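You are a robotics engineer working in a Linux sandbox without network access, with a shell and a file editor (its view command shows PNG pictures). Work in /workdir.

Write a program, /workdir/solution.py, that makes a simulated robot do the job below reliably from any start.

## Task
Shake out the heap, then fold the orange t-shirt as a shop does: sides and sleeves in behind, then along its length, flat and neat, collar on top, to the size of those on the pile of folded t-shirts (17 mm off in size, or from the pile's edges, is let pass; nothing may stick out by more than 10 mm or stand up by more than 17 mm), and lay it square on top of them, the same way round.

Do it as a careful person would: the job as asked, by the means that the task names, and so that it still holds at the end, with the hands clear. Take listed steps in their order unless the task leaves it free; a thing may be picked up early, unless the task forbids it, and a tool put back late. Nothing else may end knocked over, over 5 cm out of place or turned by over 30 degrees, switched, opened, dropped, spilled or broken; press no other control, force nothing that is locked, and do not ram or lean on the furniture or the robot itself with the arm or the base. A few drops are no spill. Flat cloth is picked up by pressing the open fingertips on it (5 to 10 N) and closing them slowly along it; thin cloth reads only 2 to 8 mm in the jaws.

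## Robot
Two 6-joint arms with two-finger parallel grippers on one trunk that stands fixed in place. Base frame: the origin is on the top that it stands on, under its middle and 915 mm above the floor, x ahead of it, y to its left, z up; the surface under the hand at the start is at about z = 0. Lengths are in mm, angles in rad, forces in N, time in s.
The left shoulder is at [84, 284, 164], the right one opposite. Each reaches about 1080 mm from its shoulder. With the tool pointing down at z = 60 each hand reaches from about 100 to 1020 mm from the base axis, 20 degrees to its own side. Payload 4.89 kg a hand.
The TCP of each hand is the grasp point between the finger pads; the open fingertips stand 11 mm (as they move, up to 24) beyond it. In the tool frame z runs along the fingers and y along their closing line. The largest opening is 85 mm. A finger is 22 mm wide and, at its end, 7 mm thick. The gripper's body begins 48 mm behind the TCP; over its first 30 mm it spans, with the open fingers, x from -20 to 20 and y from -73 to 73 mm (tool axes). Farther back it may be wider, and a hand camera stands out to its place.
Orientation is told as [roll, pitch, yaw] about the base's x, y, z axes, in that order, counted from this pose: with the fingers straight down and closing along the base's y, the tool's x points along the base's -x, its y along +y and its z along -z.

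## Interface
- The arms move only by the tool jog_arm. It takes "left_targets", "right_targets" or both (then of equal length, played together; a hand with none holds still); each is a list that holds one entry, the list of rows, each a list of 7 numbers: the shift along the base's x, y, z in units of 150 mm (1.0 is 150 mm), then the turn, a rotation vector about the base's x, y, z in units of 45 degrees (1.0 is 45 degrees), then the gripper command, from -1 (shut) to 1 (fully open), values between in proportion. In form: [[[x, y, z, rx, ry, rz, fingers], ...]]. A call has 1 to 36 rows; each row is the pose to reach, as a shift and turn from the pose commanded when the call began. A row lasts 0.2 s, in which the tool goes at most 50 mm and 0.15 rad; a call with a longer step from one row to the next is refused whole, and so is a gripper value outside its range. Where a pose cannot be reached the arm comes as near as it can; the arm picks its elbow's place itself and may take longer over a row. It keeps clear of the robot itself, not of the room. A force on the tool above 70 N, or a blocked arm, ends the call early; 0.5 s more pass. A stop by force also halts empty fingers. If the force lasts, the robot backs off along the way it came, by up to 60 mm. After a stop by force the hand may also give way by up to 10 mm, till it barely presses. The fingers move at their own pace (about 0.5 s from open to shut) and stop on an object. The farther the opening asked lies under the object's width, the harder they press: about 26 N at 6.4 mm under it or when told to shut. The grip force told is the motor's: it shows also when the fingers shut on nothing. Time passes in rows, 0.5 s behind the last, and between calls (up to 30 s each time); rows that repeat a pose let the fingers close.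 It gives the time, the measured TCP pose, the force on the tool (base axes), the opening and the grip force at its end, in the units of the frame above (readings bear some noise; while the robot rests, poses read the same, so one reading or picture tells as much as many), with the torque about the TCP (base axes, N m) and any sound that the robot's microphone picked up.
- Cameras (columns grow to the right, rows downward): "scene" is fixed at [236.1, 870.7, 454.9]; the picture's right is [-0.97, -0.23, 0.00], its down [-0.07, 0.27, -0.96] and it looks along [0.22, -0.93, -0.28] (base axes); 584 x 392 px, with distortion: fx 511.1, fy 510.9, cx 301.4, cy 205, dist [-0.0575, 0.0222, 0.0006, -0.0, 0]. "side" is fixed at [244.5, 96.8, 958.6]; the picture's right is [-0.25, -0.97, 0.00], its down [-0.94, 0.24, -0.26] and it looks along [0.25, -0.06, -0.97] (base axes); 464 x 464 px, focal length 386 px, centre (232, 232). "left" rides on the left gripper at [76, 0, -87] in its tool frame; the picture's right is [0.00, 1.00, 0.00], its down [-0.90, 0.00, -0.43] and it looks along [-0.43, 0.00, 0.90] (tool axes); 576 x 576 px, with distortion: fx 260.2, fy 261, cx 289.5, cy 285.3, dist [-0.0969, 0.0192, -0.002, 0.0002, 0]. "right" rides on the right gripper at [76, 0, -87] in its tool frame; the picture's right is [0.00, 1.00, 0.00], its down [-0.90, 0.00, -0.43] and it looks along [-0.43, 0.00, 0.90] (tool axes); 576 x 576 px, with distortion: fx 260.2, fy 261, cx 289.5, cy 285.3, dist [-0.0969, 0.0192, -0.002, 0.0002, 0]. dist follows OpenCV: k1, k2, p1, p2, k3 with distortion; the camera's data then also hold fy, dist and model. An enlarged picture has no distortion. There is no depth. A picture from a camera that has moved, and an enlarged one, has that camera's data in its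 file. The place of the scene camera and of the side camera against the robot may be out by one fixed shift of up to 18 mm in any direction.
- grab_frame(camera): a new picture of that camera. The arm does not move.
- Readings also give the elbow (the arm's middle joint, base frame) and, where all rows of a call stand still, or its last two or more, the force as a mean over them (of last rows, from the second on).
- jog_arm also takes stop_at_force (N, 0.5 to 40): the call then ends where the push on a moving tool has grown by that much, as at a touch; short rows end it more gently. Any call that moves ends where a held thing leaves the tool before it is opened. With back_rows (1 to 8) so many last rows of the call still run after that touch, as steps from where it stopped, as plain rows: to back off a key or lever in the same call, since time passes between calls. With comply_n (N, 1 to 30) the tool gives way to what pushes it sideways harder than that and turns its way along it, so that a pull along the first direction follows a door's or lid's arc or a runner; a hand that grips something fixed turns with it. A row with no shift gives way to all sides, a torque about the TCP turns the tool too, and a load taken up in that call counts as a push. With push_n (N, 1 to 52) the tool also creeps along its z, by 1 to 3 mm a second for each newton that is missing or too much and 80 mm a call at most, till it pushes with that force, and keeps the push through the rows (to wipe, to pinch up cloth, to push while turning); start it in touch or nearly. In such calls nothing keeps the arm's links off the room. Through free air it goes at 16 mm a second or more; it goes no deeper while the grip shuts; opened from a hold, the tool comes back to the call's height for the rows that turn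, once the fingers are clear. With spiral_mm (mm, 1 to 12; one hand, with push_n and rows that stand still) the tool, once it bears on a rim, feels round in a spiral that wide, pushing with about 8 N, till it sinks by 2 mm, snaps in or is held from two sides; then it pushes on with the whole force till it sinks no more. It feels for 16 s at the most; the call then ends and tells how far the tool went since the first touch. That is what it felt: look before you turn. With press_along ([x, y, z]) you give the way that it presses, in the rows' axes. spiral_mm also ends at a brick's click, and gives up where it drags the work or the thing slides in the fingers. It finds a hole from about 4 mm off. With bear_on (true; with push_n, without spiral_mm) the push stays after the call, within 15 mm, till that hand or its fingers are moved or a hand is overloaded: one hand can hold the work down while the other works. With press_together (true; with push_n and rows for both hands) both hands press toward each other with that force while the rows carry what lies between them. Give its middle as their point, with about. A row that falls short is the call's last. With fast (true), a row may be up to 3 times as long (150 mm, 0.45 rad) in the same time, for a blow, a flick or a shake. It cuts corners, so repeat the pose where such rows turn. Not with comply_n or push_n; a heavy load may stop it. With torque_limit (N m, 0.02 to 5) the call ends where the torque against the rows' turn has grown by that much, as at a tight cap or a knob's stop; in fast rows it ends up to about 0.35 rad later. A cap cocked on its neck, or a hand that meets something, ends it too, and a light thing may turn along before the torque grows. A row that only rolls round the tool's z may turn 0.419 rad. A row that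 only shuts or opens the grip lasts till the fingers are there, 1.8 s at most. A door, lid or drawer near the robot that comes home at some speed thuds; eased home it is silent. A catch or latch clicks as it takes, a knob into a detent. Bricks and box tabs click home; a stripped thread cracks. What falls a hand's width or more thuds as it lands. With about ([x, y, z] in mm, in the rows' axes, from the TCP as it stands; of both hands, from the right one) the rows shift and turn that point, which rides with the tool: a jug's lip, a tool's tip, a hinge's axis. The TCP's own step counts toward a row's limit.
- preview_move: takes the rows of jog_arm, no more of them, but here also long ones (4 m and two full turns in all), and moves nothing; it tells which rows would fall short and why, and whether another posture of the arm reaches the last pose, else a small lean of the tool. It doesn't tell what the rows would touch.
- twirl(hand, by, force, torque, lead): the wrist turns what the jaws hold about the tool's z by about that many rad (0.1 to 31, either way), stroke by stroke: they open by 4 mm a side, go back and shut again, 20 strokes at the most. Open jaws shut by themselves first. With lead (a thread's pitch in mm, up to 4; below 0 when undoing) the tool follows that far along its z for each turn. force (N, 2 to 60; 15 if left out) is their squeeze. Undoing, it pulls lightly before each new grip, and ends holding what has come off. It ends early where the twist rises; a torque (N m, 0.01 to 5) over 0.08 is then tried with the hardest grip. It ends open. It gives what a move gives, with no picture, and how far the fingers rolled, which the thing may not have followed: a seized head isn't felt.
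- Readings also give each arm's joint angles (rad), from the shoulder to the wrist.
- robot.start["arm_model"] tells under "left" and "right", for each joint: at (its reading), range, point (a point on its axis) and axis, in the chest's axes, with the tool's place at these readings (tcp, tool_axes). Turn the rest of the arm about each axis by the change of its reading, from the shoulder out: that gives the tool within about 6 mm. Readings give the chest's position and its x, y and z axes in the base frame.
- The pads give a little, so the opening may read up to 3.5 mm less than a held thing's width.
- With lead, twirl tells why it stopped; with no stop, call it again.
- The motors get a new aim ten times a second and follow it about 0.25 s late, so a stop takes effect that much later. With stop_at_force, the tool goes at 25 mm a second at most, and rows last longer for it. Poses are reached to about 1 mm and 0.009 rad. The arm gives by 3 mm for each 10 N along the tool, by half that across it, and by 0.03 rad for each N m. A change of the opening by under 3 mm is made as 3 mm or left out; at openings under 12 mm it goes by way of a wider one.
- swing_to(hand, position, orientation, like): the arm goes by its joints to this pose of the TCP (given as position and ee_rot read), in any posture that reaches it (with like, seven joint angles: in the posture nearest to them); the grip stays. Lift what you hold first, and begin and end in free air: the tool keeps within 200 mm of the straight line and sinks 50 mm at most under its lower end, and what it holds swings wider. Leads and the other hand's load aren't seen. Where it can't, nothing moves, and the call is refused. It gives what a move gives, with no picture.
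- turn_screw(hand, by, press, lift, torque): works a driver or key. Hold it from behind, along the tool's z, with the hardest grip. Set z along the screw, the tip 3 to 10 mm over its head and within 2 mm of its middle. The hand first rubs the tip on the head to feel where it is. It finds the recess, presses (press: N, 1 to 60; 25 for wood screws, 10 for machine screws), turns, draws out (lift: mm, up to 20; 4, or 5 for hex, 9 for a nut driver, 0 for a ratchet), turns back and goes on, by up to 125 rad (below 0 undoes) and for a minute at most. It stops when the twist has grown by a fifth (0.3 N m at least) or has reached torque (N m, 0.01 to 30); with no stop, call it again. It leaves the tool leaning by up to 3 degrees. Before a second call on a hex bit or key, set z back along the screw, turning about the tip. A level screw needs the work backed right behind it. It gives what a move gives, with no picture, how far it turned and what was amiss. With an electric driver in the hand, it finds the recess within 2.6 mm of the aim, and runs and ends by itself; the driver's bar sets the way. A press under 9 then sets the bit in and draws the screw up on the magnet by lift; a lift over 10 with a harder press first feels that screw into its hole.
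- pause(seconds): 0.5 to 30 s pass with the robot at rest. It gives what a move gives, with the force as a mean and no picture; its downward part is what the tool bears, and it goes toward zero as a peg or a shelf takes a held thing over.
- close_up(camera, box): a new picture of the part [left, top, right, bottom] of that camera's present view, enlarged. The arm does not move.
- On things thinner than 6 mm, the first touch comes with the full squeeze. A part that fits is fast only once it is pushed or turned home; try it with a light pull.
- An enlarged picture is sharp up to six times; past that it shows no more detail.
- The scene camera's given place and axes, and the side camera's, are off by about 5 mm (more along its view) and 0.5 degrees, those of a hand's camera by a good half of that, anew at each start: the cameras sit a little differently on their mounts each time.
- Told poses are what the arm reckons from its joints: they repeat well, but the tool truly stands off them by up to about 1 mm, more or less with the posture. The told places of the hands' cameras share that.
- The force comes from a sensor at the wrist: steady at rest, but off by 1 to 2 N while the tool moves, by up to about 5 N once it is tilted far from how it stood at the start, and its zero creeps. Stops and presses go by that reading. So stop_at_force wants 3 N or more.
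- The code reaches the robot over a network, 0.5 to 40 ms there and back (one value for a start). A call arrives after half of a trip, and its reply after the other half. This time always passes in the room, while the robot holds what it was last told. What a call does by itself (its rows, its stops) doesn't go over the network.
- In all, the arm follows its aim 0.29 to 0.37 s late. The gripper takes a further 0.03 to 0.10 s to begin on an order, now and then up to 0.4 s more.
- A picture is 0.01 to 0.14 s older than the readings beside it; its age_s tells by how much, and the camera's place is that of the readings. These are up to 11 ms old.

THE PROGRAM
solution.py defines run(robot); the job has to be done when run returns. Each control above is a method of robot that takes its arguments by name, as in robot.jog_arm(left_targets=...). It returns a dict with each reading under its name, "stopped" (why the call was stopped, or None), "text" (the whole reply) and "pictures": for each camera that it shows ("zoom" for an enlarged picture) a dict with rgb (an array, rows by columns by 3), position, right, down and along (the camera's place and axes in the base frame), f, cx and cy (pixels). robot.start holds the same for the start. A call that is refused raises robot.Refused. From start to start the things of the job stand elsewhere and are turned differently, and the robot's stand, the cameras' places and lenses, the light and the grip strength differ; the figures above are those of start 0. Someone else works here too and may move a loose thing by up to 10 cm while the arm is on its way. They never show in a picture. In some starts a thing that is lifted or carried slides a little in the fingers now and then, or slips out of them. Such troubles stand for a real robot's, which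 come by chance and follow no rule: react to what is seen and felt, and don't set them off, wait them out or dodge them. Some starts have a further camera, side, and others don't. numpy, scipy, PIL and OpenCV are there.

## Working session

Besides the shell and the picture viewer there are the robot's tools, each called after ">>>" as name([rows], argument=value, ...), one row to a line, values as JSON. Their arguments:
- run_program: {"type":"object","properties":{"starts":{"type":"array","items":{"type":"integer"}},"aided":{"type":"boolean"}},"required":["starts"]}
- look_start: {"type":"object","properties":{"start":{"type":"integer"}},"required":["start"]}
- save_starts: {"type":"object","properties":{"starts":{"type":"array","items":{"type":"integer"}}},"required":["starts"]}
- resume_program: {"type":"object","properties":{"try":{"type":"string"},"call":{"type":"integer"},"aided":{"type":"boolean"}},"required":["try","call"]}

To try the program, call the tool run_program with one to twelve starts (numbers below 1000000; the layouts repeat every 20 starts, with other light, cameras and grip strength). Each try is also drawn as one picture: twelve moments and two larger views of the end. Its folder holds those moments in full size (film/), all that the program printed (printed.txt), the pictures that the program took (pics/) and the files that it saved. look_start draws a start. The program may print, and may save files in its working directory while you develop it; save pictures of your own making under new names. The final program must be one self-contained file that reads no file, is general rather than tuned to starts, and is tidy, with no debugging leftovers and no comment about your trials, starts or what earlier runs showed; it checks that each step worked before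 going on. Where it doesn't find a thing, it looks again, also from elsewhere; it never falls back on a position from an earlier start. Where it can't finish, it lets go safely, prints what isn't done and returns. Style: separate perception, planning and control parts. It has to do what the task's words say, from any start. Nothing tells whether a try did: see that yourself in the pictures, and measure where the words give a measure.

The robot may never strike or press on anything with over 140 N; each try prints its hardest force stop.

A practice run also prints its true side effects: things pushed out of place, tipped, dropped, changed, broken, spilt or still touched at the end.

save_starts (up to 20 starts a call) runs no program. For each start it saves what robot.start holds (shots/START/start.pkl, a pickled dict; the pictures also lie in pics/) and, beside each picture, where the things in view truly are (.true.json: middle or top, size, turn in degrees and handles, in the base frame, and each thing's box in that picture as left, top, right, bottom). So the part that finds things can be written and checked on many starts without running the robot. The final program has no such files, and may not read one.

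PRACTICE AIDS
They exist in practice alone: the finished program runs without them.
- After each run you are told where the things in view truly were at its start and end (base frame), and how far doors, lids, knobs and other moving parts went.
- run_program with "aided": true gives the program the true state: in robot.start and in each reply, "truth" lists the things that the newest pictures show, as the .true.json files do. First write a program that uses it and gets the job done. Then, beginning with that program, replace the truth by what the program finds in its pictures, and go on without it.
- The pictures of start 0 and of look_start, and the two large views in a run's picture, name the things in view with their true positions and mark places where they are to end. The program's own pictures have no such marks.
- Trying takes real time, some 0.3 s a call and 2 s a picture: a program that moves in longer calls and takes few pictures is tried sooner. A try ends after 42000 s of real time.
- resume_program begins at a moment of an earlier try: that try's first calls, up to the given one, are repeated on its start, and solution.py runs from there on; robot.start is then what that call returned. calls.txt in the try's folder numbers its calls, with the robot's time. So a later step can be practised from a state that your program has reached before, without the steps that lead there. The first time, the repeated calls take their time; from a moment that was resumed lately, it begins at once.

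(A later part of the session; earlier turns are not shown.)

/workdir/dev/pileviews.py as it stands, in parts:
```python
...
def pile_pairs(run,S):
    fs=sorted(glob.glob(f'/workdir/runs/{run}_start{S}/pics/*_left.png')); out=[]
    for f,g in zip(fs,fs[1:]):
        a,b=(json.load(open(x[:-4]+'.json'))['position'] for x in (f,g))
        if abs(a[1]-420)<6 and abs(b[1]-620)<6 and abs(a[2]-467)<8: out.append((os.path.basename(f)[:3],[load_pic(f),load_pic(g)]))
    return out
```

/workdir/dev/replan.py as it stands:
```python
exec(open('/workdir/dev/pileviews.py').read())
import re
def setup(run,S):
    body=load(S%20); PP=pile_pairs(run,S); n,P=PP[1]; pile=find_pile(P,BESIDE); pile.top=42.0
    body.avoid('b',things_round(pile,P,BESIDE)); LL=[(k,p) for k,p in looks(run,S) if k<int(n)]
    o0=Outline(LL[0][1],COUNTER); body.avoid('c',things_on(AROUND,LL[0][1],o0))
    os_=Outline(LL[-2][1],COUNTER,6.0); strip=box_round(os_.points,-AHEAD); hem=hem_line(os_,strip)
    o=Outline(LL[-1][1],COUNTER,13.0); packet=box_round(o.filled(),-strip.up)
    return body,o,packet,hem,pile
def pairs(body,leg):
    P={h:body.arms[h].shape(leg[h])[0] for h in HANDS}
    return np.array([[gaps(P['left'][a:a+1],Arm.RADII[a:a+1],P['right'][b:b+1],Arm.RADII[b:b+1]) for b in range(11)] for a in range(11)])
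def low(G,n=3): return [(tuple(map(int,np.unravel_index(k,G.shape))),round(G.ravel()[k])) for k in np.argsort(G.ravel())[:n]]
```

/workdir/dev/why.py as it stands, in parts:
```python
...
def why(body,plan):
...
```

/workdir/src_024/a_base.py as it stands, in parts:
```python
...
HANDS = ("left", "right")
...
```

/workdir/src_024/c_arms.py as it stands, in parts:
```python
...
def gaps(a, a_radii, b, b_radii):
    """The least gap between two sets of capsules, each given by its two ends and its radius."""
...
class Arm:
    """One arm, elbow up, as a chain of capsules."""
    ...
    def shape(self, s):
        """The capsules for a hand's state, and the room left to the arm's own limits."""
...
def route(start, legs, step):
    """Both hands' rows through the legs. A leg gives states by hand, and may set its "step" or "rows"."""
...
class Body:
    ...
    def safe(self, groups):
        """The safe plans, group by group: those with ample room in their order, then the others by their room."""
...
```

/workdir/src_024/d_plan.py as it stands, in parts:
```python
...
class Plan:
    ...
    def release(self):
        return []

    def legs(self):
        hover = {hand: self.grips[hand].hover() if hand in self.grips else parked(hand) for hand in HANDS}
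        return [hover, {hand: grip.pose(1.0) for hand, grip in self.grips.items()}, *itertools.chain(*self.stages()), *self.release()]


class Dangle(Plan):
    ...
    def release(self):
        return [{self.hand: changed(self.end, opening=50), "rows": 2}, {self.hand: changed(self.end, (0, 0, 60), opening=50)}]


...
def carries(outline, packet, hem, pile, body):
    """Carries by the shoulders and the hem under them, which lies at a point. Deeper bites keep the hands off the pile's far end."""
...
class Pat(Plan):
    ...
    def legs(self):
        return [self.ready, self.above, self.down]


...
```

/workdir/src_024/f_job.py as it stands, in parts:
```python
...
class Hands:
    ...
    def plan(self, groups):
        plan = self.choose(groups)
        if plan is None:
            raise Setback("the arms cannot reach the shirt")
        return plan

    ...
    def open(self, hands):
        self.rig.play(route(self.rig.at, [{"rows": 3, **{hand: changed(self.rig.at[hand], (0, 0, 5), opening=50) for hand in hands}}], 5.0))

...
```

```bash
cd /workdir && awk '/v29 /{f=1} f' runs/024_start59/log.txt | grep -v "truth" | cut -c1-260 | head -40; ls runs/024_start59 | tr '\n' ' '; awk '/v15 /{f=1} /v18 /{f=0} f' runs/024_start59/log.txt | cut -c1-220
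```

```text
  v29 s59 v29 packet 181 x 222 r4 d8
pile [294. 524.] -24.8 189 231 28.0 [([294.0, 525.0, 31.0], -25.0, 0), ([292.0, 524.0, 10.0], -27.0, 0)]
    leans [[-26, 12, -29, 20], [-36, 17, -47, 22], [-16, 7, -24, 17], [-10, -21, -16, 7]] hang 155 open [70, 73] (0.14, 0.22)
    room 17 {'left': -89, 'right': 91}
[pinched] t=556.0 real=9104 L [526, 121, 32] F[-0.5, -0.8, 6.9] w6.8 R [530, -30, 31] F[0.9, 1.4, 5.3] w7.6
[hold] t=558.3 real=9172 L [413, 119, 170] F[0.2, 0.2, 0.4] w6.8 R [416, -33, 169] F[0.5, 0.6, -0.6] w7.3
    clear 3
    clear 4
[hold] t=565.1 real=9342 L [280, 612, 236] F[1.3, -1.1, 3.2] w6.5 R [218, 472, 234] F[0.1, 0.5, 0.3] w6.8
[hold] t=570.2 real=9443 L [374, 580, 75] F[-2.5, -0.6, 7.0] w6.5 R [313, 431, 76] F[0.4, 0.7, 3.7] w7.3
SETBACK the arms have no way to a place
SETBACK the shirt is not in view
    room 49 {'left': 45}
  v30 s59 v30  Dangle
    !! 360 jog_arm 586.4 stopped in row 13 (left hand): the force on the tool changed by as much as was asked; the commanded pose now lies on the row's line, as far along as t
    lifts {'left': np.float64(47.694589053761796)}
[pinched] t=589.2 real=9639 L [331, 485, 73] F[2.2, -1.5, 7.4] w5.7 R [380, -430, 430] F[0.0, 0.9, -0.4] w85.3
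[hold] t=597.0 real=9782 L [330, 300, 58] F[-0.5, -0.4, 0.8] w3.5 R [380, -430, 429] F[0.4, 0.4, -0.4] w85.3
    room 57 {'left': -63}
  v31 s59 v31  Dangle
[pinched] t=608.1 real=9912 L [378, 271, 27] F[2.1, 1.4, 9.9] w3.5 R [379, -431, 430] F[0.2, 0.8, -0.5] w85.3
[hold] t=614.1 real=9999 L [329, 299, 58] F[0.3, 0.0, 0.8] w2.4 R [379, -431, 430] F[0.3, 0.4, -0.5] w85.3
    room 23 {'right': 42, 'left': 0}
  v32 s59 v32  h320 -11 [-1  0]
[pinched] t=621.9 real=10122 L [329, 299, 58] F[0.1, -0.4, 0.9] w2.4 R [408, -99, 28] F[1.2, -0.9, 6.3] w1.6
[hold] t=623.8 real=10148 L [389, 221, 417] F[0.3, -0.5, 0.1] w2.4 R [389, -202, 418] F[0.5, 1.3, -0.9] w1.6
[hold] t=629.0 real=10220 L [245, 221, 31] F[0.9, -0.3, 2.4] w2.4 R [245, -203, 32] F[0.6, 1.0, 0.0] w1.6
    room 39 {'left': 18, 'right': 18}
  v33 s59 v33 m612 b67 f1 h416 -108 [1 0]
[pinched] t=641.2 real=10318 L [248, -195, 26] F[0.7, -1.5, 7.1] w1.9 R [508, -108, 26] F[0.5, -0.2, 2.2] w1.9
[hold] t=644.1 real=10358 L [334, 187, 514] F[0.1, 0.0, 0.4] w1.9 R [333, -99, 515] F[0.2, 0.1, -0.7] w1.9
[hold] t=652.2 real=10481 L [550, 187, 31] F[0.0, 0.1, 1.3] w1.9 R [550, -98, 32] F[-0.2, 0.7, 0.2] w1.9
    room 38 {'left': -90, 'right': 90}
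  v34 s59 v34 m1170 b23 f0 h416 -0 [1 0]
[pinched] t=663.1 real=10564 L [540, 176, 26] F[1.8, 0.5, 5.9] w2.4 R [540, -104, 26] F[1.1, 0.7, 2.8] w2.4
[hold] t=665.0 real=10594 L [334, 187, 513] F[0.5, -0.1, 0.5] w2.4 R [334, -98, 514] F[0.0, 1.2, -0.8] w2.4
[hold] t=672.2 real=10693 L [550, 187, 30] F[-0.2, 0.1, 1.4] w2.4 R [549, -98, 32] F[0.0, 1.1, 0.0] w2.4
    room 31 {'left': -91, 'right': 89}
  v35 s59 v35 m1146 b16 f0 h416 1 [1 0]
[pinched] t=683.1 real=10768 L [546, 188, 26] F[1.8, 0.1, 6.0] w2.4 R [550, -98, 26] F[1.0, 0.9, 2.5] w2.7
calls.txt film film.png log.txt near01.png near02.png near03.png near04.png pics printed.txt solution.py v01.png v02.png v03.png v04.png v05.png v06.png v07.png v08.png v09.png v10.png v11.png v12.png v13.png v14.png v15.png v16.png v17.png v18.png v19.png v20.png v21.png v22.png v23.png v24.png v25.png v26.png v27.png v28.png v29.png v30.png v31.png v32.png v33.png v34.png v35.png v36.png v37.png v38.png   v15 s59 v15 packet 192 x 220 r2 d14
    truth [[549, 61, 4], [558, 8, 11], [463, 55, 5], [475, 66, 20]] neck [580.0, 37.0, 2.0] open 0.28 top 37.0 hull [[565, -53, 11], [566, 128, 13], [366, 125, 16], [377, -55, 14]]
pile [294. 524.] -24.5 188 231 28.0 [([294.0, 525.0, 31.0], -25.0, 0), ([292.0, 524.0, 10.0], -27.0, 0)]
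    leans [[-21, 9, -24, 17], [-37, 17, -47, 21], [-16, 7, -24, 17], [14, -25, -10, 5]] hang 173 open [46, 43] (0.14, 0.22)
    room 17 {'left': 91, 'right': 91}
[pinched] t=298.4 real=5211 L [542, 118, 31] F[1.7, 0.3, 5.3] w5.7 R [545, -48, 30] F[0.8, 0.9, 3.6] w4.3
[hold] t=300.8 real=5265 L [416, 115, 186] F[0.1, -0.1, 0.0] w3.2 R [419, -51, 186] F[0.4, 0.2, -0.3] w4.3
SETBACK-near 1
    truth [[551, 52, 5], [558, 3, 11], [462, 18, 60], [433, 104, 64]] neck [433.0, 30.0, 187.0] open 0.26 top 199.0 hull [[562, -48, 3], [559, 121, 4], [352, 120, 12], [353, -61, 23]]
  v16 s59 v16 packet 197 x 218 r3 d13
    truth [[557, 52, 4], [566, 5, 8], [499, 26, 5], [483, 91, 14]] neck [582.0, 37.0, 2.0] open 0.28 top 35.0 hull [[568, -55, 18], [563, 129, 10], [368, 119, 10], [380, -62, 16]]
    leans [[-21, 9, -24, 17], [-31, 14, -42, 19], [-16, 7, -24, 17], [18, -15, -16, 7]] hang 164 open [54, 54] (0.14, 0.22)
    room 20 {'left': 92, 'right': 92}
[pinched] t=326.3 real=5512 L [533, 118, 31] F[0.9, -0.7, 3.9] w6.8 R [538, -50, 32] F[0.8, 0.6, 3.8] w7.3
[hold] t=328.6 real=5582 L [414, 115, 178] F[0.5, -0.5, -0.2] w6.8 R [419, -54, 178] F[-0.2, 0.6, -0.9] w6.8
SETBACK-near 2
    truth [[435, 53, 166], [428, -3, 172], [423, 27, 106], [404, 86, 104]] neck [440.0, 37.0, 171.0] open 0.11 top 196.0 hull [[419, -63, 184], [412, 130, 167], [360, 115, 7], [363, -63, 25]]
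  v17 s59 v17 packet 196 x 216 r4 d13
    truth [[572, 55, 5], [574, 5, 8], [501, 35, 5], [489, 90, 14]] neck [584.0, 41.0, 2.0] open 0.28 top 35.0 hull [[572, -56, 29], [567, 129, 14], [375, 118, 19], [389, -62, 24]]
SETBACK the length is off by 16 mm
    room 46 {'right': -33}
```

```bash
cd /workdir && sed -n '345,362p' runs/024_start59/calls.txt | cut -c1-220; ls runs/024_start59/pics | awk -F_ '$1>=340 && $1<=362' | grep png | tr '\n' ' '; python3 - <<'E'
import cv2,glob,numpy as np
d='/workdir/runs/024_start59/'
fs=[d+'near02.png',d+'near01.png']+[f for f in sorted(glob.glob(d+'pics/*.png')) if 340<=int(f.split('/')[-1][:3])<=360 and 'left' in f]
ims=[cv2.resize(cv2.imread(f),(400,400)) for f in fs[:8]]
for im,f in zip(ims,fs): cv2.putText(im,f.split('/')[-1],(4,14),0,0.5,(255,255,255))
while len(ims)%4: ims.append(ims[0]*0)
cv2.imwrite('/tmp/m.png',np.vstack([np.hstack(ims[i:i+4]) for i in range(0,len(ims),4)]))
E
```

```text
345 565.1 s jog_arm
346 570.2 s jog_arm
347 572.2 s jog_arm
348 573.6 s jog_arm
349 576.8 s jog_arm
350 576.9 s grab_frame
351 576.9 s grab_frame
352 578.2 s jog_arm
353 578.2 s grab_frame
354 580.3 s jog_arm
355 580.3 s grab_frame
356 580.7 s preview_move
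357 580.7 s preview_move
358 582.2 s jog_arm
359 583.2 s jog_arm
360 586.4 s jog_arm
361 587.4 s pause
362 589.2 s jog_arm
346_left.png 347_right.png 359_left.png 360_right.png 
```

View /tmp/m.png

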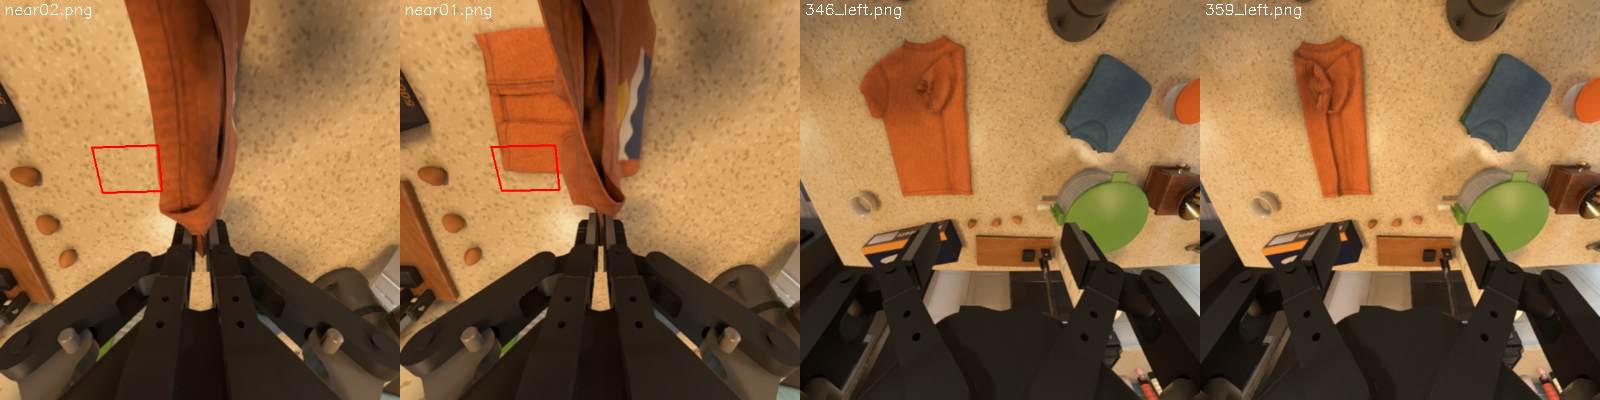

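```bash
cd /workdir && ls -t runs/024_start59/pics | grep png | sort | tail -40 | tr '\n' ' '; grep -n grab_frame runs/024_start59/calls.txt | tail -32 | tr '\n' ' '; ls runs/024_start59/film; head -c 600 runs/024_start59/pics/359_left.json
```

```text
268_left.png 269_right.png 284_left.png 296_left.png 297_right.png 309_left.png 310_right.png 322_left.png 323_right.png 334_left.png 335_right.png 346_left.png 347_right.png 359_left.png 360_right.png 369_left.png 370_right.png 372_left.png 374_left.png 384_left.png 385_right.png 391_left.png 392_right.png 395_left.png 397_left.png 408_left.png 409_right.png 419_right.png 430_left.png 431_right.png 443_left.png 444_right.png 455_left.png 456_right.png 468_left.png 469_right.png 480_left.png 481_right.png 490_left.png 491_right.png 285:285 468.3 s grab_frame 296:296 488.6 s grab_frame 297:297 488.6 s grab_frame 307:307 503.1 s grab_frame 308:308 503.1 s grab_frame 319:319 521.1 s grab_frame 320:320 521.1 s grab_frame 329:329 537.1 s grab_frame 330:330 537.1 s grab_frame 332:332 538.4 s grab_frame 334:334 539.6 s grab_frame 343:343 558.3 s grab_frame 344:344 558.4 s grab_frame 350:350 576.9 s grab_frame 351:351 576.9 s grab_frame 353:353 578.2 s grab_frame 355:355 580.3 s grab_frame 366:366 601.6 s grab_frame 367:367 601.6 s grab_frame 376:376 615.6 s grab_frame 387:387 632.7 s grab_frame 388:388 632.8 s grab_frame 399:399 656.0 s grab_frame 400:400 656.1 s grab_frame 411:411 676.0 s grab_frame 412:412 676.1 s grab_frame 423:423 696.0 s grab_frame 424:424 696.1 s grab_frame 435:435 710.0 s grab_frame 436:436 710.1 s grab_frame 445:445 723.4 s grab_frame 446:446 723.4 s grab_frame 00_0s.png
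01_30s.png
02_65s.png
03_94s.png
04_128s.png
05_166s.png
06_227s.png
07_292s.png
08_377s.png
09_468s.png
10_614s.png
11_739s.png
{"position": [309.5, 234.5, 556.2], "right": [0.0052, 1.0, 0.0002], "down": [0.903, -0.0047, 0.4296], "along": [0.4296, -0.002, -0.903], "f": 260.2, "cx": 289.5, "cy": 285.3, "fy": 261.0, "dist": [-0.0969, 0.0192, -0.002, 0.0002, 0], "model": "radial", "age_s": 0.028}
```

```bash
cd /workdir && python3 - <<'E'
import cv2,glob,numpy as np
d='/workdir/runs/024_start59/pics/'
fs=[d+n+'_left.png' for n in ('374','391','395','397','408')]+[d+'../film/10_614s.png']
ims=[cv2.resize(cv2.imread(f)[:430] if 'left' in f else cv2.imread(f),(536,400)) for f in fs]
for im,f in zip(ims,fs): cv2.putText(im,f.split('/')[-1],(4,14),0,0.5,(255,255,255))
cv2.imwrite('/tmp/m.png',np.vstack([np.hstack(ims[i:i+3]) for i in range(0,len(ims),3)]))
E
```

```text
(no output)
```

View /tmp/m.png

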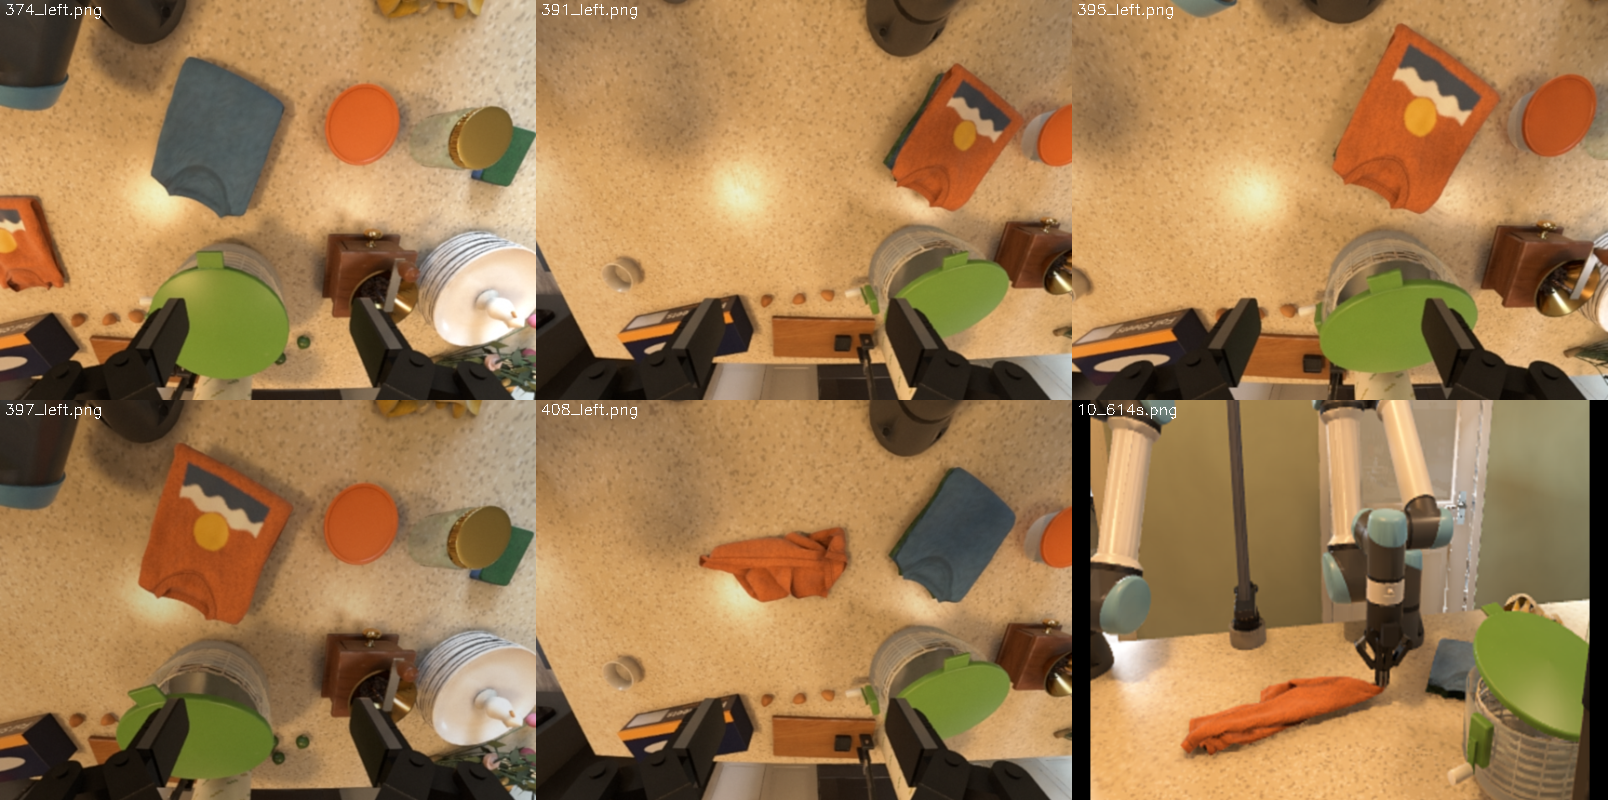

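```bash
cd /workdir && cat src/*.py > /tmp/sol.py && cat dev/pileviews.py dev/why.py dev/states.py | head -70
```

```text
import sys; __name__='x'
exec(open('/workdir/dev/states.py').read())
def pile_pairs(run,S):
    fs=sorted(glob.glob(f'/workdir/runs/{run}_start{S}/pics/*_left.png')); out=[]
    for f,g in zip(fs,fs[1:]):
        a,b=(json.load(open(x[:-4]+'.json'))['position'] for x in (f,g))
        if abs(a[1]-420)<6 and abs(b[1]-620)<6 and abs(a[2]-467)<8: out.append((os.path.basename(f)[:3],[load_pic(f),load_pic(g)]))
    return out
# helpers for offline plan analysis: exec after solution.py
import pickle,os,inspect
def load(S=6):
    st=pickle.load(open(f'/workdir/shots/{S}/start.pkl','rb')); return Body(st)
_src=open('/workdir/src/c_arms.py').read()
_a=_src[_src.index('class Arm:'):_src.index('def route')].replace('class Arm:','class Arm2:').replace('room = min(self.upper','room = (self.upper')
exec(_a)
NAMES='far near axis roll slope wrist2 self post table ahead things'.split()
def why(body,plan):
    start={hand: plan.grips[hand].hover() if hand in plan.grips else parked(hand) for hand in HANDS}
    legs=[{}, {hand: grip.pose(1.0) for hand, grip in plan.grips.items()}]+[leg for stage,_ in plan.stages() for leg in stage]+plan.release()
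    path=route(start,[{h:l[h] for h in HANDS if h in l} for l in legs],90.0); best=(1e9,)
    for i in range(len(path['left'])):
        P={}
        for h in HANDS:
            P[h],r=Arm2.shape(body.arms[h],path[h][i]); k=int(np.argmin(r))
            best=min(best,(round(min(r[k],999)),f"{h} {NAMES[k]} row {i}/{len(path[h])} {path[h][i][:3].round()} yaw {np.degrees(path[h][i][3]):.0f}"))
        g=apart(P['left'],P['right'])-5
        if g<best[0]:
            ij=min((gaps(P['left'][a:a+1],Arm.RADII[a:a+1],P['right'][b:b+1],Arm.RADII[b:b+1]),a,b) for a in range(11) for b in range(11))[1:]
            best=(round(g),f"arms {ij} row {i}/{len(path[h])} {path['left'][i][:3].round()} {path['right'][i][:3].round()}")
    return best
class Ideal:
    def __init__(s,lay,front=False): s.lay,s.shows_front=lay,front
    def depth(s,P):
        P=np.asarray(P,float); return np.array([cv2.pointPolygonTest(PATTERN.astype(np.float32),tuple(map(float,p)),True) for p in s.lay.own(P.reshape(-1,2))]).reshape(P.shape[:-1])
    rim=Outline.rim
def lay_at(angle,middle):
    l=Lay(angle-np.pi/2,(0,0)); l.shift=np.array(middle,float)-l.flat((0,-LENGTH/2)); return l
# replan on the looks of earlier runs: states.py run start...
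import sys,glob,json,os
exec(open('/tmp/sol.py').read()); exec(open('/workdir/dev/why.py').read())
def load_pic(path):
    p = json.load(open(path[:-4] + ".json")); p["rgb"] = cv2.imread(path)[:, :, ::-1].copy(); return p
def looks(run,S):
    for f in sorted(glob.glob(f'/workdir/runs/{run}_start{S}/pics/*_left.png')):
        n=int(os.path.basename(f)[:3]); g=f.replace(f'{n:03d}_left',f'{n+1:03d}_right')
        if os.path.exists(g):
            a,b=load_pic(f),load_pic(g)
            if a['position'][2]>540 and b['position'][2]>540: yield n,[a,b]
if __name__=='__main__':
  for S in map(int,sys.argv[2:]):
    body=load(S%20); out=[]
    for n,P in looks(sys.argv[1],S):
        o=Outline(P,COUNTER)
        if o.area<88000 and o.area>45000 and n>90: continue
        lay=read_lay(o) if o.area>45000 else None
        if lay is None or lay.matched<=550: out.append('-'); continue
        p=next(body.safe(flattening_relays(o,lay)),None)
        out.append(f"m{lay.matched:.0f}:"+("NONE" if p is None else f"h{p.hang:.0f},{np.degrees(p.spin):.0f},{'x' if abs(p.drag[0])>.7 else '+y' if p.drag[1]>0 else '-y'},r{body.room(p):.0f}"))
    print(S,*out,flush=True)
```

```bash
cd /workdir && python3 - <<'E'
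s=open('dev/why.py').read()
a=s.index("    start={hand"); b=s.index("    for i in range")
s=s[:a]+"    legs=[{h:l[h] for h in HANDS if h in l} for l in plan.legs()]; path=route(legs[0],legs,90.0); best=(1e9,)\n"+s[b:]
open('dev/why.py','w').write(s)
s=open('dev/replan.py').read()
s=s.replace("def setup(run,S):","def setup(run,S,k=1):").replace("n,P=PP[1]","n,P=PP[k]")
open('dev/replan.py','w').write(s)
E
cat > /tmp/q.py <<'E'
exec(open('/workdir/dev/replan.py').read())
print([n for n,_ in pile_pairs('024',59)])
body,o,packet,hem,pile=setup('024',59,2)
T=body.things['b']; print(len(T)); 
for z in (110,150): print(z,T[T[:,2]==z][:,:2].astype(int).tolist()[::3])
p=next(body.safe(carries(o,packet,hem,pile,body))); print(why(body,p), [round(np.degrees(g.yaw)) for g in p.grips.values()])
tab=np.array([(x,y,147) for x in (432,446,460) for y in range(510,551,5)],float)
rim=np.array([(580+122*np.cos(a),530+122*np.sin(a),147) for a in np.linspace(2,4.3,40)])
for leg in p.path[-3:]+p.release():
    s=leg['left']; P,r=body.arms['left'].shape(s)
    print(np.r_[s[:3],np.degrees(s[3:6]),s[6]].round().astype(int).tolist(),'room',round(r),'tab',[round(gaps(P[k:k+1],Arm.RADII[k:k+1],np.stack([tab]*2,1),0.)) for k in range(6,11)],'rim',[round(gaps(P[k:k+1],Arm.RADII[k:k+1],np.stack([rim]*2,1),0.)) for k in range(6,11)], P[8].round().tolist())
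E
python3 /tmp/q.py; for s in 41 44 49 50 51 53 55 56 58; do echo $s; grep -B1 "v[0-9]* laid" runs/024_start$s/log.txt | grep hold | cut -c1-150; done
```

```text
['002', '200', '372', '395']
136
110 [[548, 444], [542, 450], [538, 438], [534, 452], [534, 426], [522, 434], [510, 444], [500, 456], [490, 468], [486, 474], [482, 572], [480, 488], [478, 494], [476, 502], [474, 546], [472, 514], [468, 518], [462, 520], [456, 520], [450, 520], [446, 534], [446, 522]]
150 [[536, 420], [530, 458], [526, 564], [520, 464], [518, 430], [514, 432], [510, 434], [508, 462], [498, 442], [486, 452], [476, 464], [470, 584], [468, 476], [464, 572], [462, 490], [460, 496], [458, 552], [456, 508], [452, 514], [446, 514], [440, 514], [434, 514], [432, 534], [432, 522]]
(17, 'left things row 28/30 [383. 575.  87.] yaw -115') [-88, 92]
[354, 580, 126, -115, -8, -3, 0] room 34 tab [186, 56, 24, 86, 70] rim [192, 76, 46, 95, 95] [[396.0, 567.0, 177.0], [327.0, 599.0, 185.0]]
[364, 579, 102, -115, -5, -10, 0] room 24 tab [169, 42, 12, 74, 71] rim [172, 62, 35, 81, 93] [[403.0, 572.0, 156.0], [334.0, 604.0, 156.0]]
[373, 579, 75, -115, -10, -21, 0] room 21 tab [148, 33, 16, 72, 81] rim [135, 45, 28, 66, 100] [[417.0, 583.0, 126.0], [348.0, 615.0, 126.0]]
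[383, 575, 76, -115, -10, -21, 26] room 22 tab [145, 23, 8, 64, 66] rim [131, 34, 15, 55, 82] [[429.0, 577.0, 127.0], [355.0, 611.0, 127.0]]
[383, 575, 87, -115, -10, -21, 26] room 17 tab [155, 25, 2, 65, 57] rim [141, 36, 11, 56, 74] [[429.0, 577.0, 138.0], [355.0, 611.0, 138.0]]
[383, 575, 120, -115, -10, -21, 26] room 21 tab [183, 41, 10, 77, 34] rim [171, 49, 17, 67, 56] [[429.0, 577.0, 171.0], [355.0, 611.0, 171.0]]
41
[hold] t=165.4 real=3389 L [337, 673, 73] F[-1.6, -3.2, 10.3] w6.8 R [383, 516, 66] F[-2.2, -0.1, 12.3] w6.1
[hold] t=600.3 real=10273 L [336, 683, 71] F[-2.0, -1.6, 9.2] w4.4 R [386, 529, 65] F[-2.1, -3.2, 13.2] w6.1
44
[hold] t=219.6 real=4431 L [363, 601, 79] F[-1.7, 0.7, 3.2] w4.5 R [330, 438, 77] F[0.5, 0.7, 1.3] w4.5
[hold] t=384.1 real=7163 L [348, 594, 78] F[-0.5, 0.3, 3.2] w7.2 R [322, 439, 77] F[0.0, 0.3, 1.0] w4.0
49
[hold] t=155.3 real=3322 L [349, 575, 78] F[-0.9, -1.9, 5.3] w7.2 R [340, 435, 76] F[0.2, -0.6, 2.4] w7.2
50
[hold] t=179.5 real=3663 L [362, 582, 78] F[0.3, -0.6, 2.7] w7.2 R [374, 432, 78] F[-0.9, 1.8, 2.8] w5.8
51
[hold] t=220.3 real=4483 L [352, 570, 78] F[-0.3, -0.7, 3.5] w6.5 R [333, 412, 78] F[-1.1, 0.3, 2.4] w5.9
53
[hold] t=391.5 real=6716 L [368, 594, 77] F[-2.2, 0.5, 2.2] w6.4 R [332, 431, 77] F[-1.0, 0.4, 1.3] w4.9
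55
[hold] t=134.7 real=2935 L [367, 602, 78] F[-0.5, -1.4, 5.2] w6.3 R [367, 451, 77] F[0.1, -0.3, 2.6] w6.9
56
[hold] t=300.2 real=5672 L [297, 621, 77] F[-0.3, -2.2, 3.8] w5.3 R [357, 475, 75] F[-0.6, 0.6, 2.0] w7.1
58
[hold] t=134.2 real=2977 L [326, 597, 76] F[-0.6, 0.1, 4.6] w5.5 R [361, 447, 76] F[0.4, 0.1, 3.9] w6.7
```

```bash
cd /workdir && cat dev/vm.py && python3 dev/vm.py /tmp/m.png 5 0.56 024 46:5-29
```

```text
# vm.py out cols scale run start:v1,v2,...   (montage of cropped v pictures)
import sys,cv2,numpy as np,glob
out,cols,scale,run=sys.argv[1],int(sys.argv[2]),float(sys.argv[3]),sys.argv[4]
ims=[]
for a in sys.argv[5:]:
    s,_,v=a.partition(':'); fs=sorted(glob.glob(f'/workdir/runs/{run}_start{s}/v*.png'))
    if v:
        sel=[]
        for p in v.split(','):
            if '-' in p[1:]: lo,hi=p.split('-'); sel+=fs[int(lo)-1:int(hi)]
            else: sel.append(fs[int(p)-1] if int(p)>0 else fs[int(p)])
        fs=sel
    for f in fs:
        im=cv2.imread(f)
        if im.shape[1]==600:
            txt=im[-26:,:480].copy(); im=im[:,45:525].copy(); im[-26:]=txt
        im=cv2.resize(im,(int(480*scale),int(438*scale)),interpolation=cv2.INTER_AREA); ims.append(im)
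while len(ims)%cols: ims.append(np.zeros_like(ims[0]))
cv2.imwrite(out,np.vstack([np.hstack(ims[i:i+cols]) for i in range(0,len(ims),cols)]))
```

View /tmp/m.png

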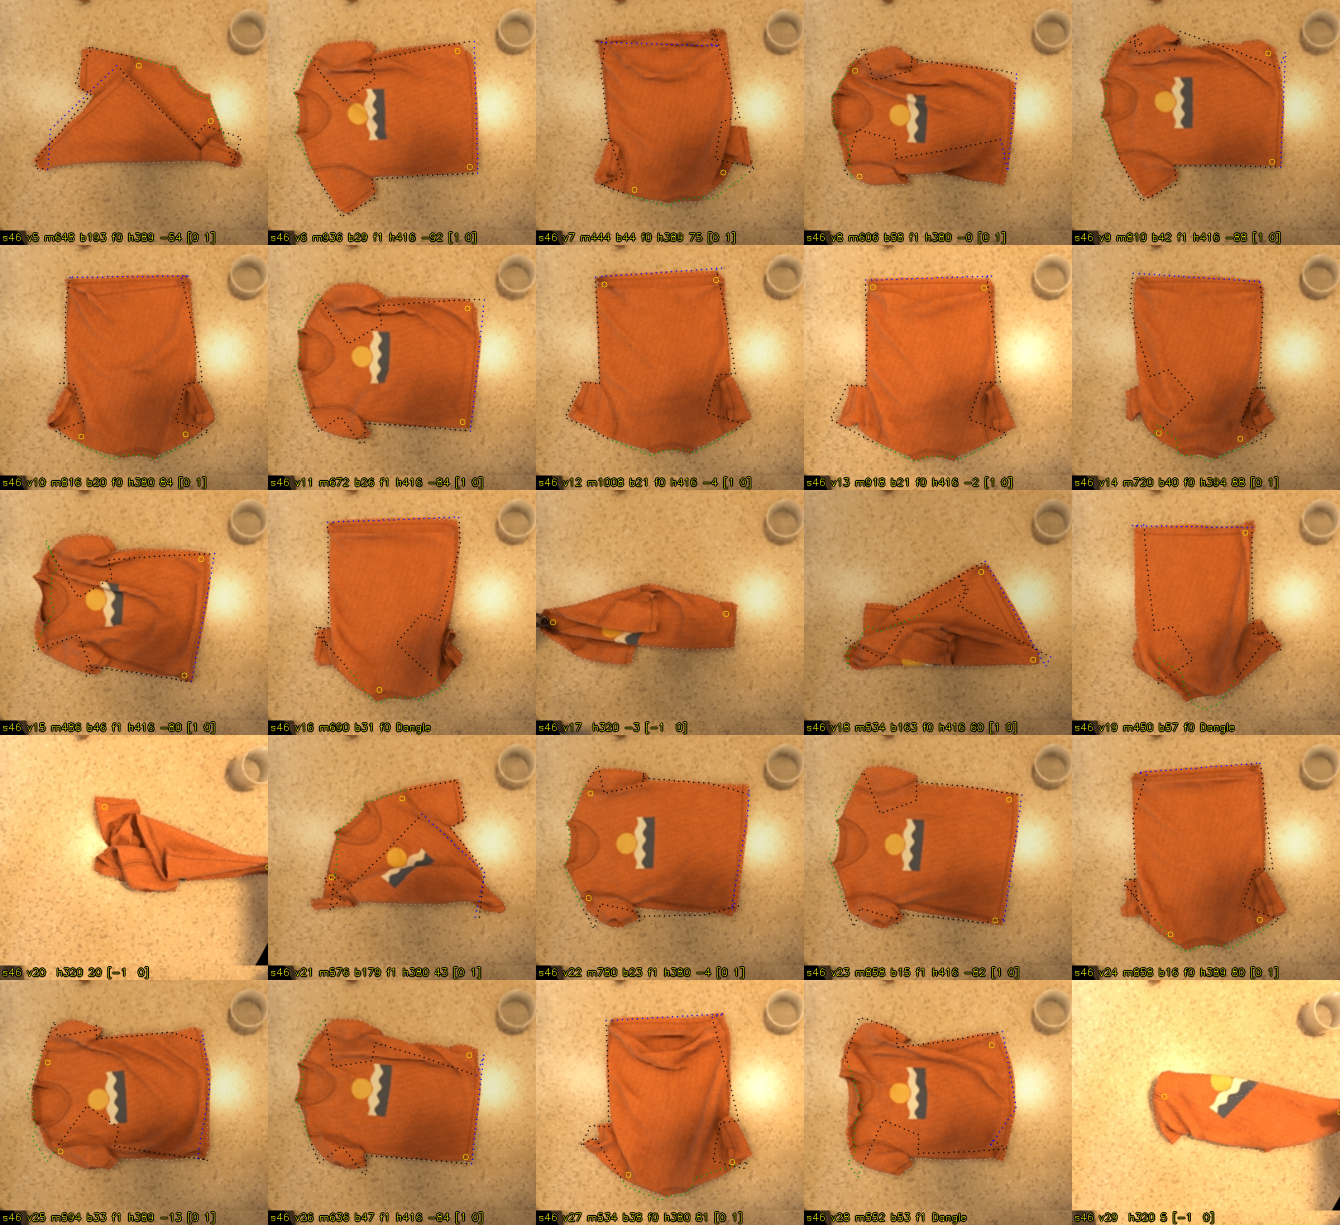

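```bash
cd /workdir && python3 dev/vm.py /tmp/m.png 5 0.62 024 41:20,22,23,24,27 53:14,15 48:5,6,31 55:16,19,27 56:5,6 59:6,25 49:4 46:12 46:24
```

```text
(no output)
```

View /tmp/m.png

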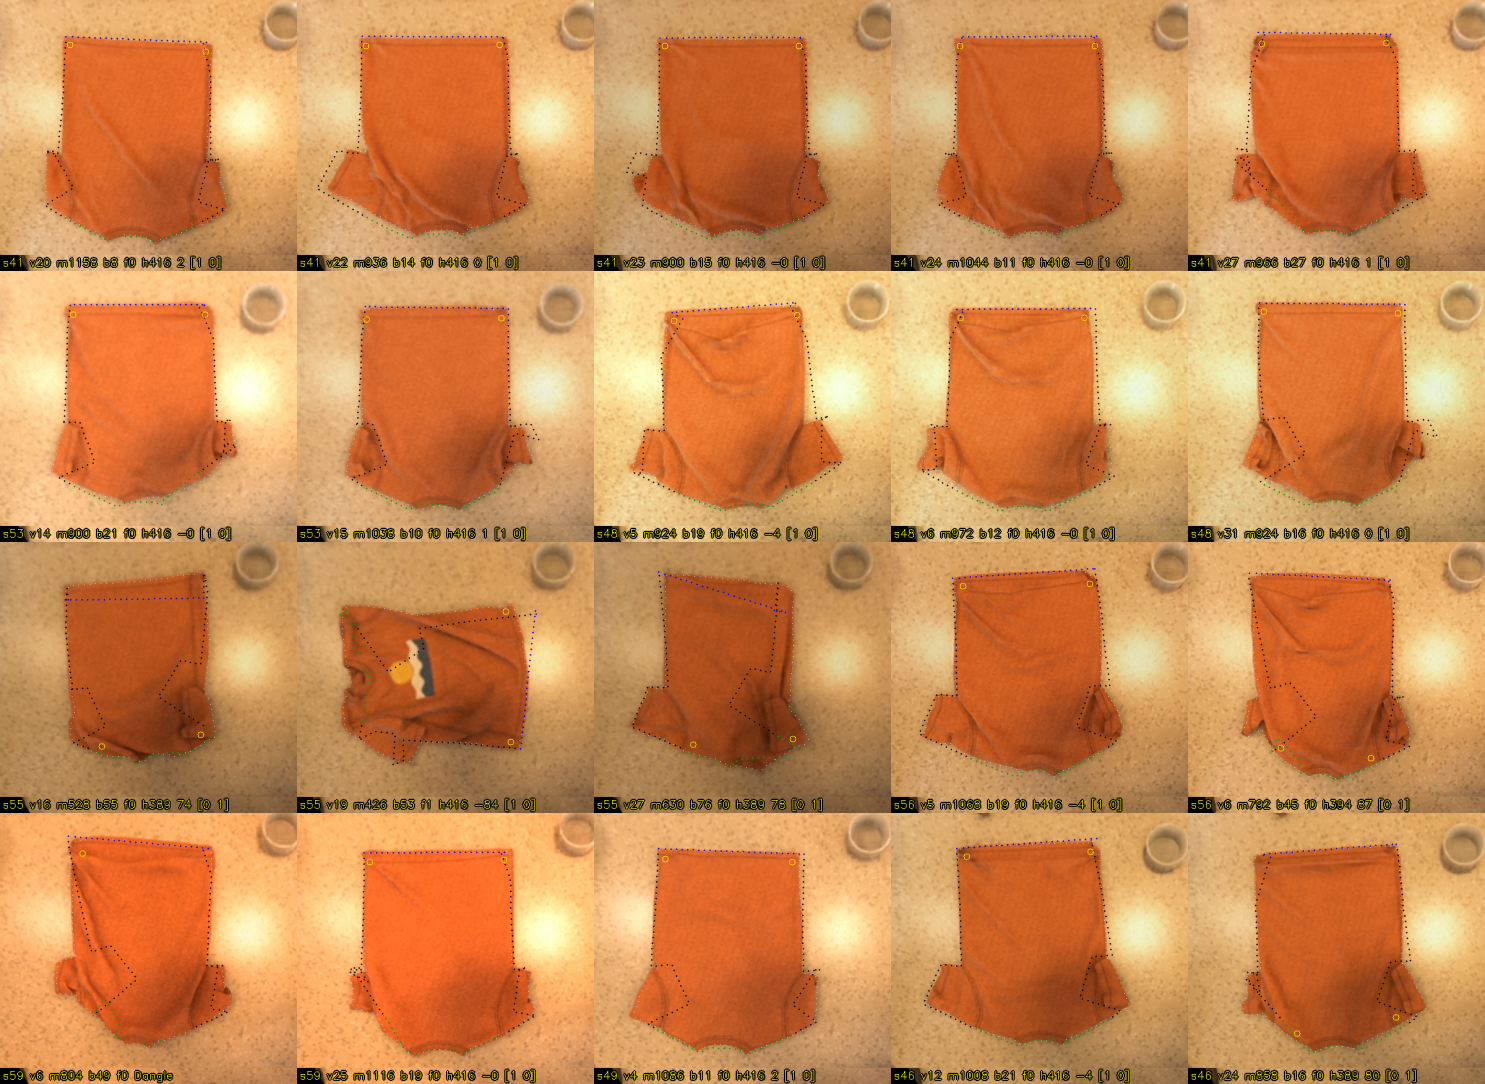

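```bash
cd /workdir && (awk '/v8 s41/{f=1} /v11 s41/{f=0} f' runs/024_start41/log.txt; awk '/v31 s41/{f=1} /v34 s41/{f=0} f' runs/024_start41/log.txt; echo; awk '/v10 s48/{f=1} /v13 s48/{f=0} f' runs/024_start48/log.txt;  awk '/v22 s48/{f=1} /v23 s48/{f=0} f' runs/024_start48/log.txt; echo;  awk '/v8 s53/{f=1} /v9 s53/{f=0} f' runs/024_start53/log.txt) | grep -v "truth\|clear" | cut -c1-200; python3 dev/vm.py /tmp/m.png 4 0.7 024 41:9,32 48:11 44:12 58:8 55:9 56:17 49:10
```

```text
  v8 s41 v8 packet 180 x 222 r2 d10
pile [311. 585.] 23.4 189 232 32.0 [([306.0, 582.0, 31.0], 23.0, 0), ([301.0, 534.0, 10.0], 3.0, 0)]
    leans [[-26, -11, -1, 31], [-37, -16, -27, 19], [-21, -9, -4, 23], [-15, 6, 19, 58]] hang 159 open [65, 67] (0.14, 0.22)
    room 18 {'left': -89, 'right': 91}
[pinched] t=149.8 real=2716 L [539, 108, 32] F[0.7, -0.4, 5.2] w7.1 R [542, -43, 31] F[0.7, 1.3, 3.3] w6.8
[hold] t=152.2 real=2828 L [423, 106, 173] F[-0.1, -0.3, -1.1] w6.8 R [426, -45, 173] F[0.2, -0.4, -0.3] w6.5
[hold] t=159.2 real=3103 L [235, 633, 234] F[-0.3, -2.2, 0.1] w6.5 R [284, 476, 235] F[-0.1, 1.5, -1.9] w6.1
[hold] t=165.4 real=3389 L [337, 673, 73] F[-1.6, -3.2, 10.3] w6.8 R [383, 516, 66] F[-2.2, -0.1, 12.3] w6.1
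  v9 s41 v9 laid 184 x 225 r3 d11 o[8,-18,1,2] 3
    piles [([314.0, 586.0, 31.0], 24.0, 0), ([310.0, 540.0, 10.0], 4.0, 0)]
[laid] t=171.8 real=3540 L [380, 620, 380] F[0.6, -0.3, 0.1] w85.3 R [384, -145, 470] F[0.1, -0.9, 0.5] w85.3
SETBACK the shirt is short of the pile's edge by 18 mm
SETBACK the shirt is not in view
    room 29 {'left': 45}
  v10 s41 v10  Dangle
    !! 123 jog_arm 184.5 stopped in row 12 (left hand): the force on the tool changed by as much as was asked; the commanded pose now lies on the row's line, as far along as t
    lifts {'left': np.float64(51.0945890537618)}
[pinched] t=187.2 real=3791 L [347, 561, 77] F[2.3, -1.3, 6.7] w8.2 R [379, -431, 430] F[0.6, -0.7, 0.6] w85.3
[hold] t=194.1 real=4067 L [328, 299, 59] F[0.2, 0.0, 0.2] w6.5 R [379, -430, 429] F[0.1, -0.9, 0.2] w85.3
    room 57 {'right': 127}
  v31 s41 v31 packet 184 x 224 r2 d16
pile [310. 594.] 26.1 189 232 32.0 [([305.0, 591.0, 31.0], 26.0, 0), ([303.0, 545.0, 10.0], 6.0, 0)]
    leans [[-26, -13, -5, 36], [-36, -18, -31, 23], [-21, -10, -7, 28], [-18, 10, 21, 61]] hang 165 open [54, 59] (0.14, 0.22)
    room 18 {'left': -89, 'right': 91}
[pinched] t=585.5 real=9945 L [547, 115, 32] F[1.1, 0.3, 4.8] w4.4 R [549, -38, 32] F[1.3, 0.4, 3.9] w7.5
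[hold] t=588.1 real=10005 L [427, 113, 178] F[0.8, -0.5, -0.4] w4.1 R [429, -40, 179] F[0.6, -0.6, -0.1] w6.8
[hold] t=594.6 real=10144 L [231, 639, 240] F[-0.6, -1.5, 0.1] w4.1 R [283, 480, 241] F[0.2, 0.3, -1.8] w6.8
[hold] t=600.3 real=10273 L [336, 683, 71] F[-2.0, -1.6, 9.2] w4.4 R [386, 529, 65] F[-2.1, -3.2, 13.2] w6.1
  v32 s41 v32 laid 181 x 219 r4 d11 o[5,-22,-3,12] 7
    piles [([314.0, 597.0, 31.0], 26.0, 0), ([312.0, 551.0, 10.0], 6.0, 0)]
[laid] t=607.5 real=10344 L [380, 619, 379] F[0.4, 0.4, 0.2] w85.3 R [384, -145, 470] F[0.2, -0.9, 0.1] w84.7
SETBACK the shirt is short of the pile's edge by 22 mm
SETBACK the shirt is not in view
    room 13 {'left': -90}
  v33 s41 v33  Dangle
    !! 395 jog_arm 619.9 stopped in row 13 (left hand): the force on the tool changed by as much as was asked; the commanded pose now lies on the row's line, as far along as t
    lifts {'left': np.float64(47.09458905376177)}
[pinched] t=622.6 real=10466 L [384, 598, 73] F[1.9, 0.1, 6.4] w2.4 R [380, -430, 430] F[0.2, -0.6, 0.6] w84.7
[hold] t=629.6 real=10568 L [329, 299, 58] F[0.5, -0.6, 0.1] w2.4 R [380, -430, 430] F[0.1, -0.8, 0.5] w84.7
    room 57 {'right': 77}

  v10 s48 v10 packet 188 x 224 r4 d18
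pile [361. 618.] -5.6 184 236 28.0 [([361.0, 621.0, 26.0], -4.0, 7), ([266.0, 514.0, 10.0], -5.0, 0)]
    leans [[-23, 2, 3, 34], [-40, 4, -25, 37], [-23, 2, -14, 36], [-11, 7, 16, 44]] hang 156 open [68, 62] (0.14, 0.22)
    room 12 {'left': -95, 'right': 85}
[pinched] t=188.7 real=3352 L [540, 111, 32] F[0.8, -0.3, 3.7] w7.3 R [527, -38, 32] F[0.8, 0.8, 4.0] w7.6
[hold] t=190.9 real=3434 L [427, 122, 171] F[0.0, -0.1, -0.5] w6.4 R [413, -27, 171] F[0.3, 0.4, -0.2] w7.6
[hold] t=197.7 real=3678 L [317, 699, 225] F[-1.9, -0.8, -1.1] w5.9 R [291, 538, 224] F[1.1, 2.1, 0.3] w7.3
[hold] t=203.9 real=3979 L [422, 686, 65] F[-1.1, -3.7, 4.5] w5.9 R [398, 522, 61] F[0.5, 0.6, 8.5] w7.3
  v11 s48 v11 laid 171 x 146 r47 d14 o[-12,-70,6,-17] 6
    piles [([347.0, 645.0, 26.0], -1.0, 7), ([261.0, 532.0, 10.0], 0.0, 0)]
[laid] t=209.3 real=4117 L [378, 619, 380] F[0.5, 0.1, -0.1] w85.1 R [385, -145, 470] F[0.4, -0.3, 0.0] w85.1
SETBACK the length is off by 90 mm
SETBACK the shirt is not in view
    room 22 {'left': -90}
  v12 s48 v12  Dangle
    !! 143 jog_arm 221.2 stopped in row 15 (left hand): the force on the tool changed by as much as was asked; the commanded pose now lies on the row's line, as far along as t
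    lifts {'left': np.float64(39.19458905376177)}
[pinched] t=223.9 real=4337 L [402, 637, 66] F[-0.6, -3.7, 13.1] w3.1 R [379, -430, 430] F[-0.4, 0.3, 0.3] w85.1
[hold] t=231.2 real=4514 L [329, 300, 58] F[0.1, -0.2, 0.6] w2.8 R [379, -430, 430] F[-0.5, -0.1, 0.4] w85.1
    !! 151 preview None  right hand would fall short: row 4, 5, 6, 7, 8, 9, 10 (row 4: joint 6 at its end (1 is at the shoulder); short by 27.0 mm and 0.908 rad; another posture of the arm reache
    preview refuses
    room 57 {'left': -36}
  v22 s48 v22 packet 181 x 223 r2 d12
pile [345. 660.] 3.0 182 230 32.0 [([345.0, 664.0, 25.0], 5.0, 7), ([270.0, 547.0, 10.0], 4.0, 0)]
    no plan
SETBACK the arms cannot reach the shirt
    room 57 {'right': 46}

  v8 s53 v8 packet 190 x 222 r0 d9
pile [294. 526.] -15.6 189 229 36.0 [([296.0, 527.0, 31.0], -16.0, 0), ([295.0, 521.0, 10.0], -18.0, 0)]
    leans [[-22, 6, -19, 17], [-32, 15, -43, 18], [-17, 5, -21, 12], [11, -3, -10, 9]] hang 161 open [64, 66] (0.14, 0.22)
    room 16 {'left': -90, 'right': 90}
SETBACK the arms have no room for a move
    room 15 {'right': -46}
```

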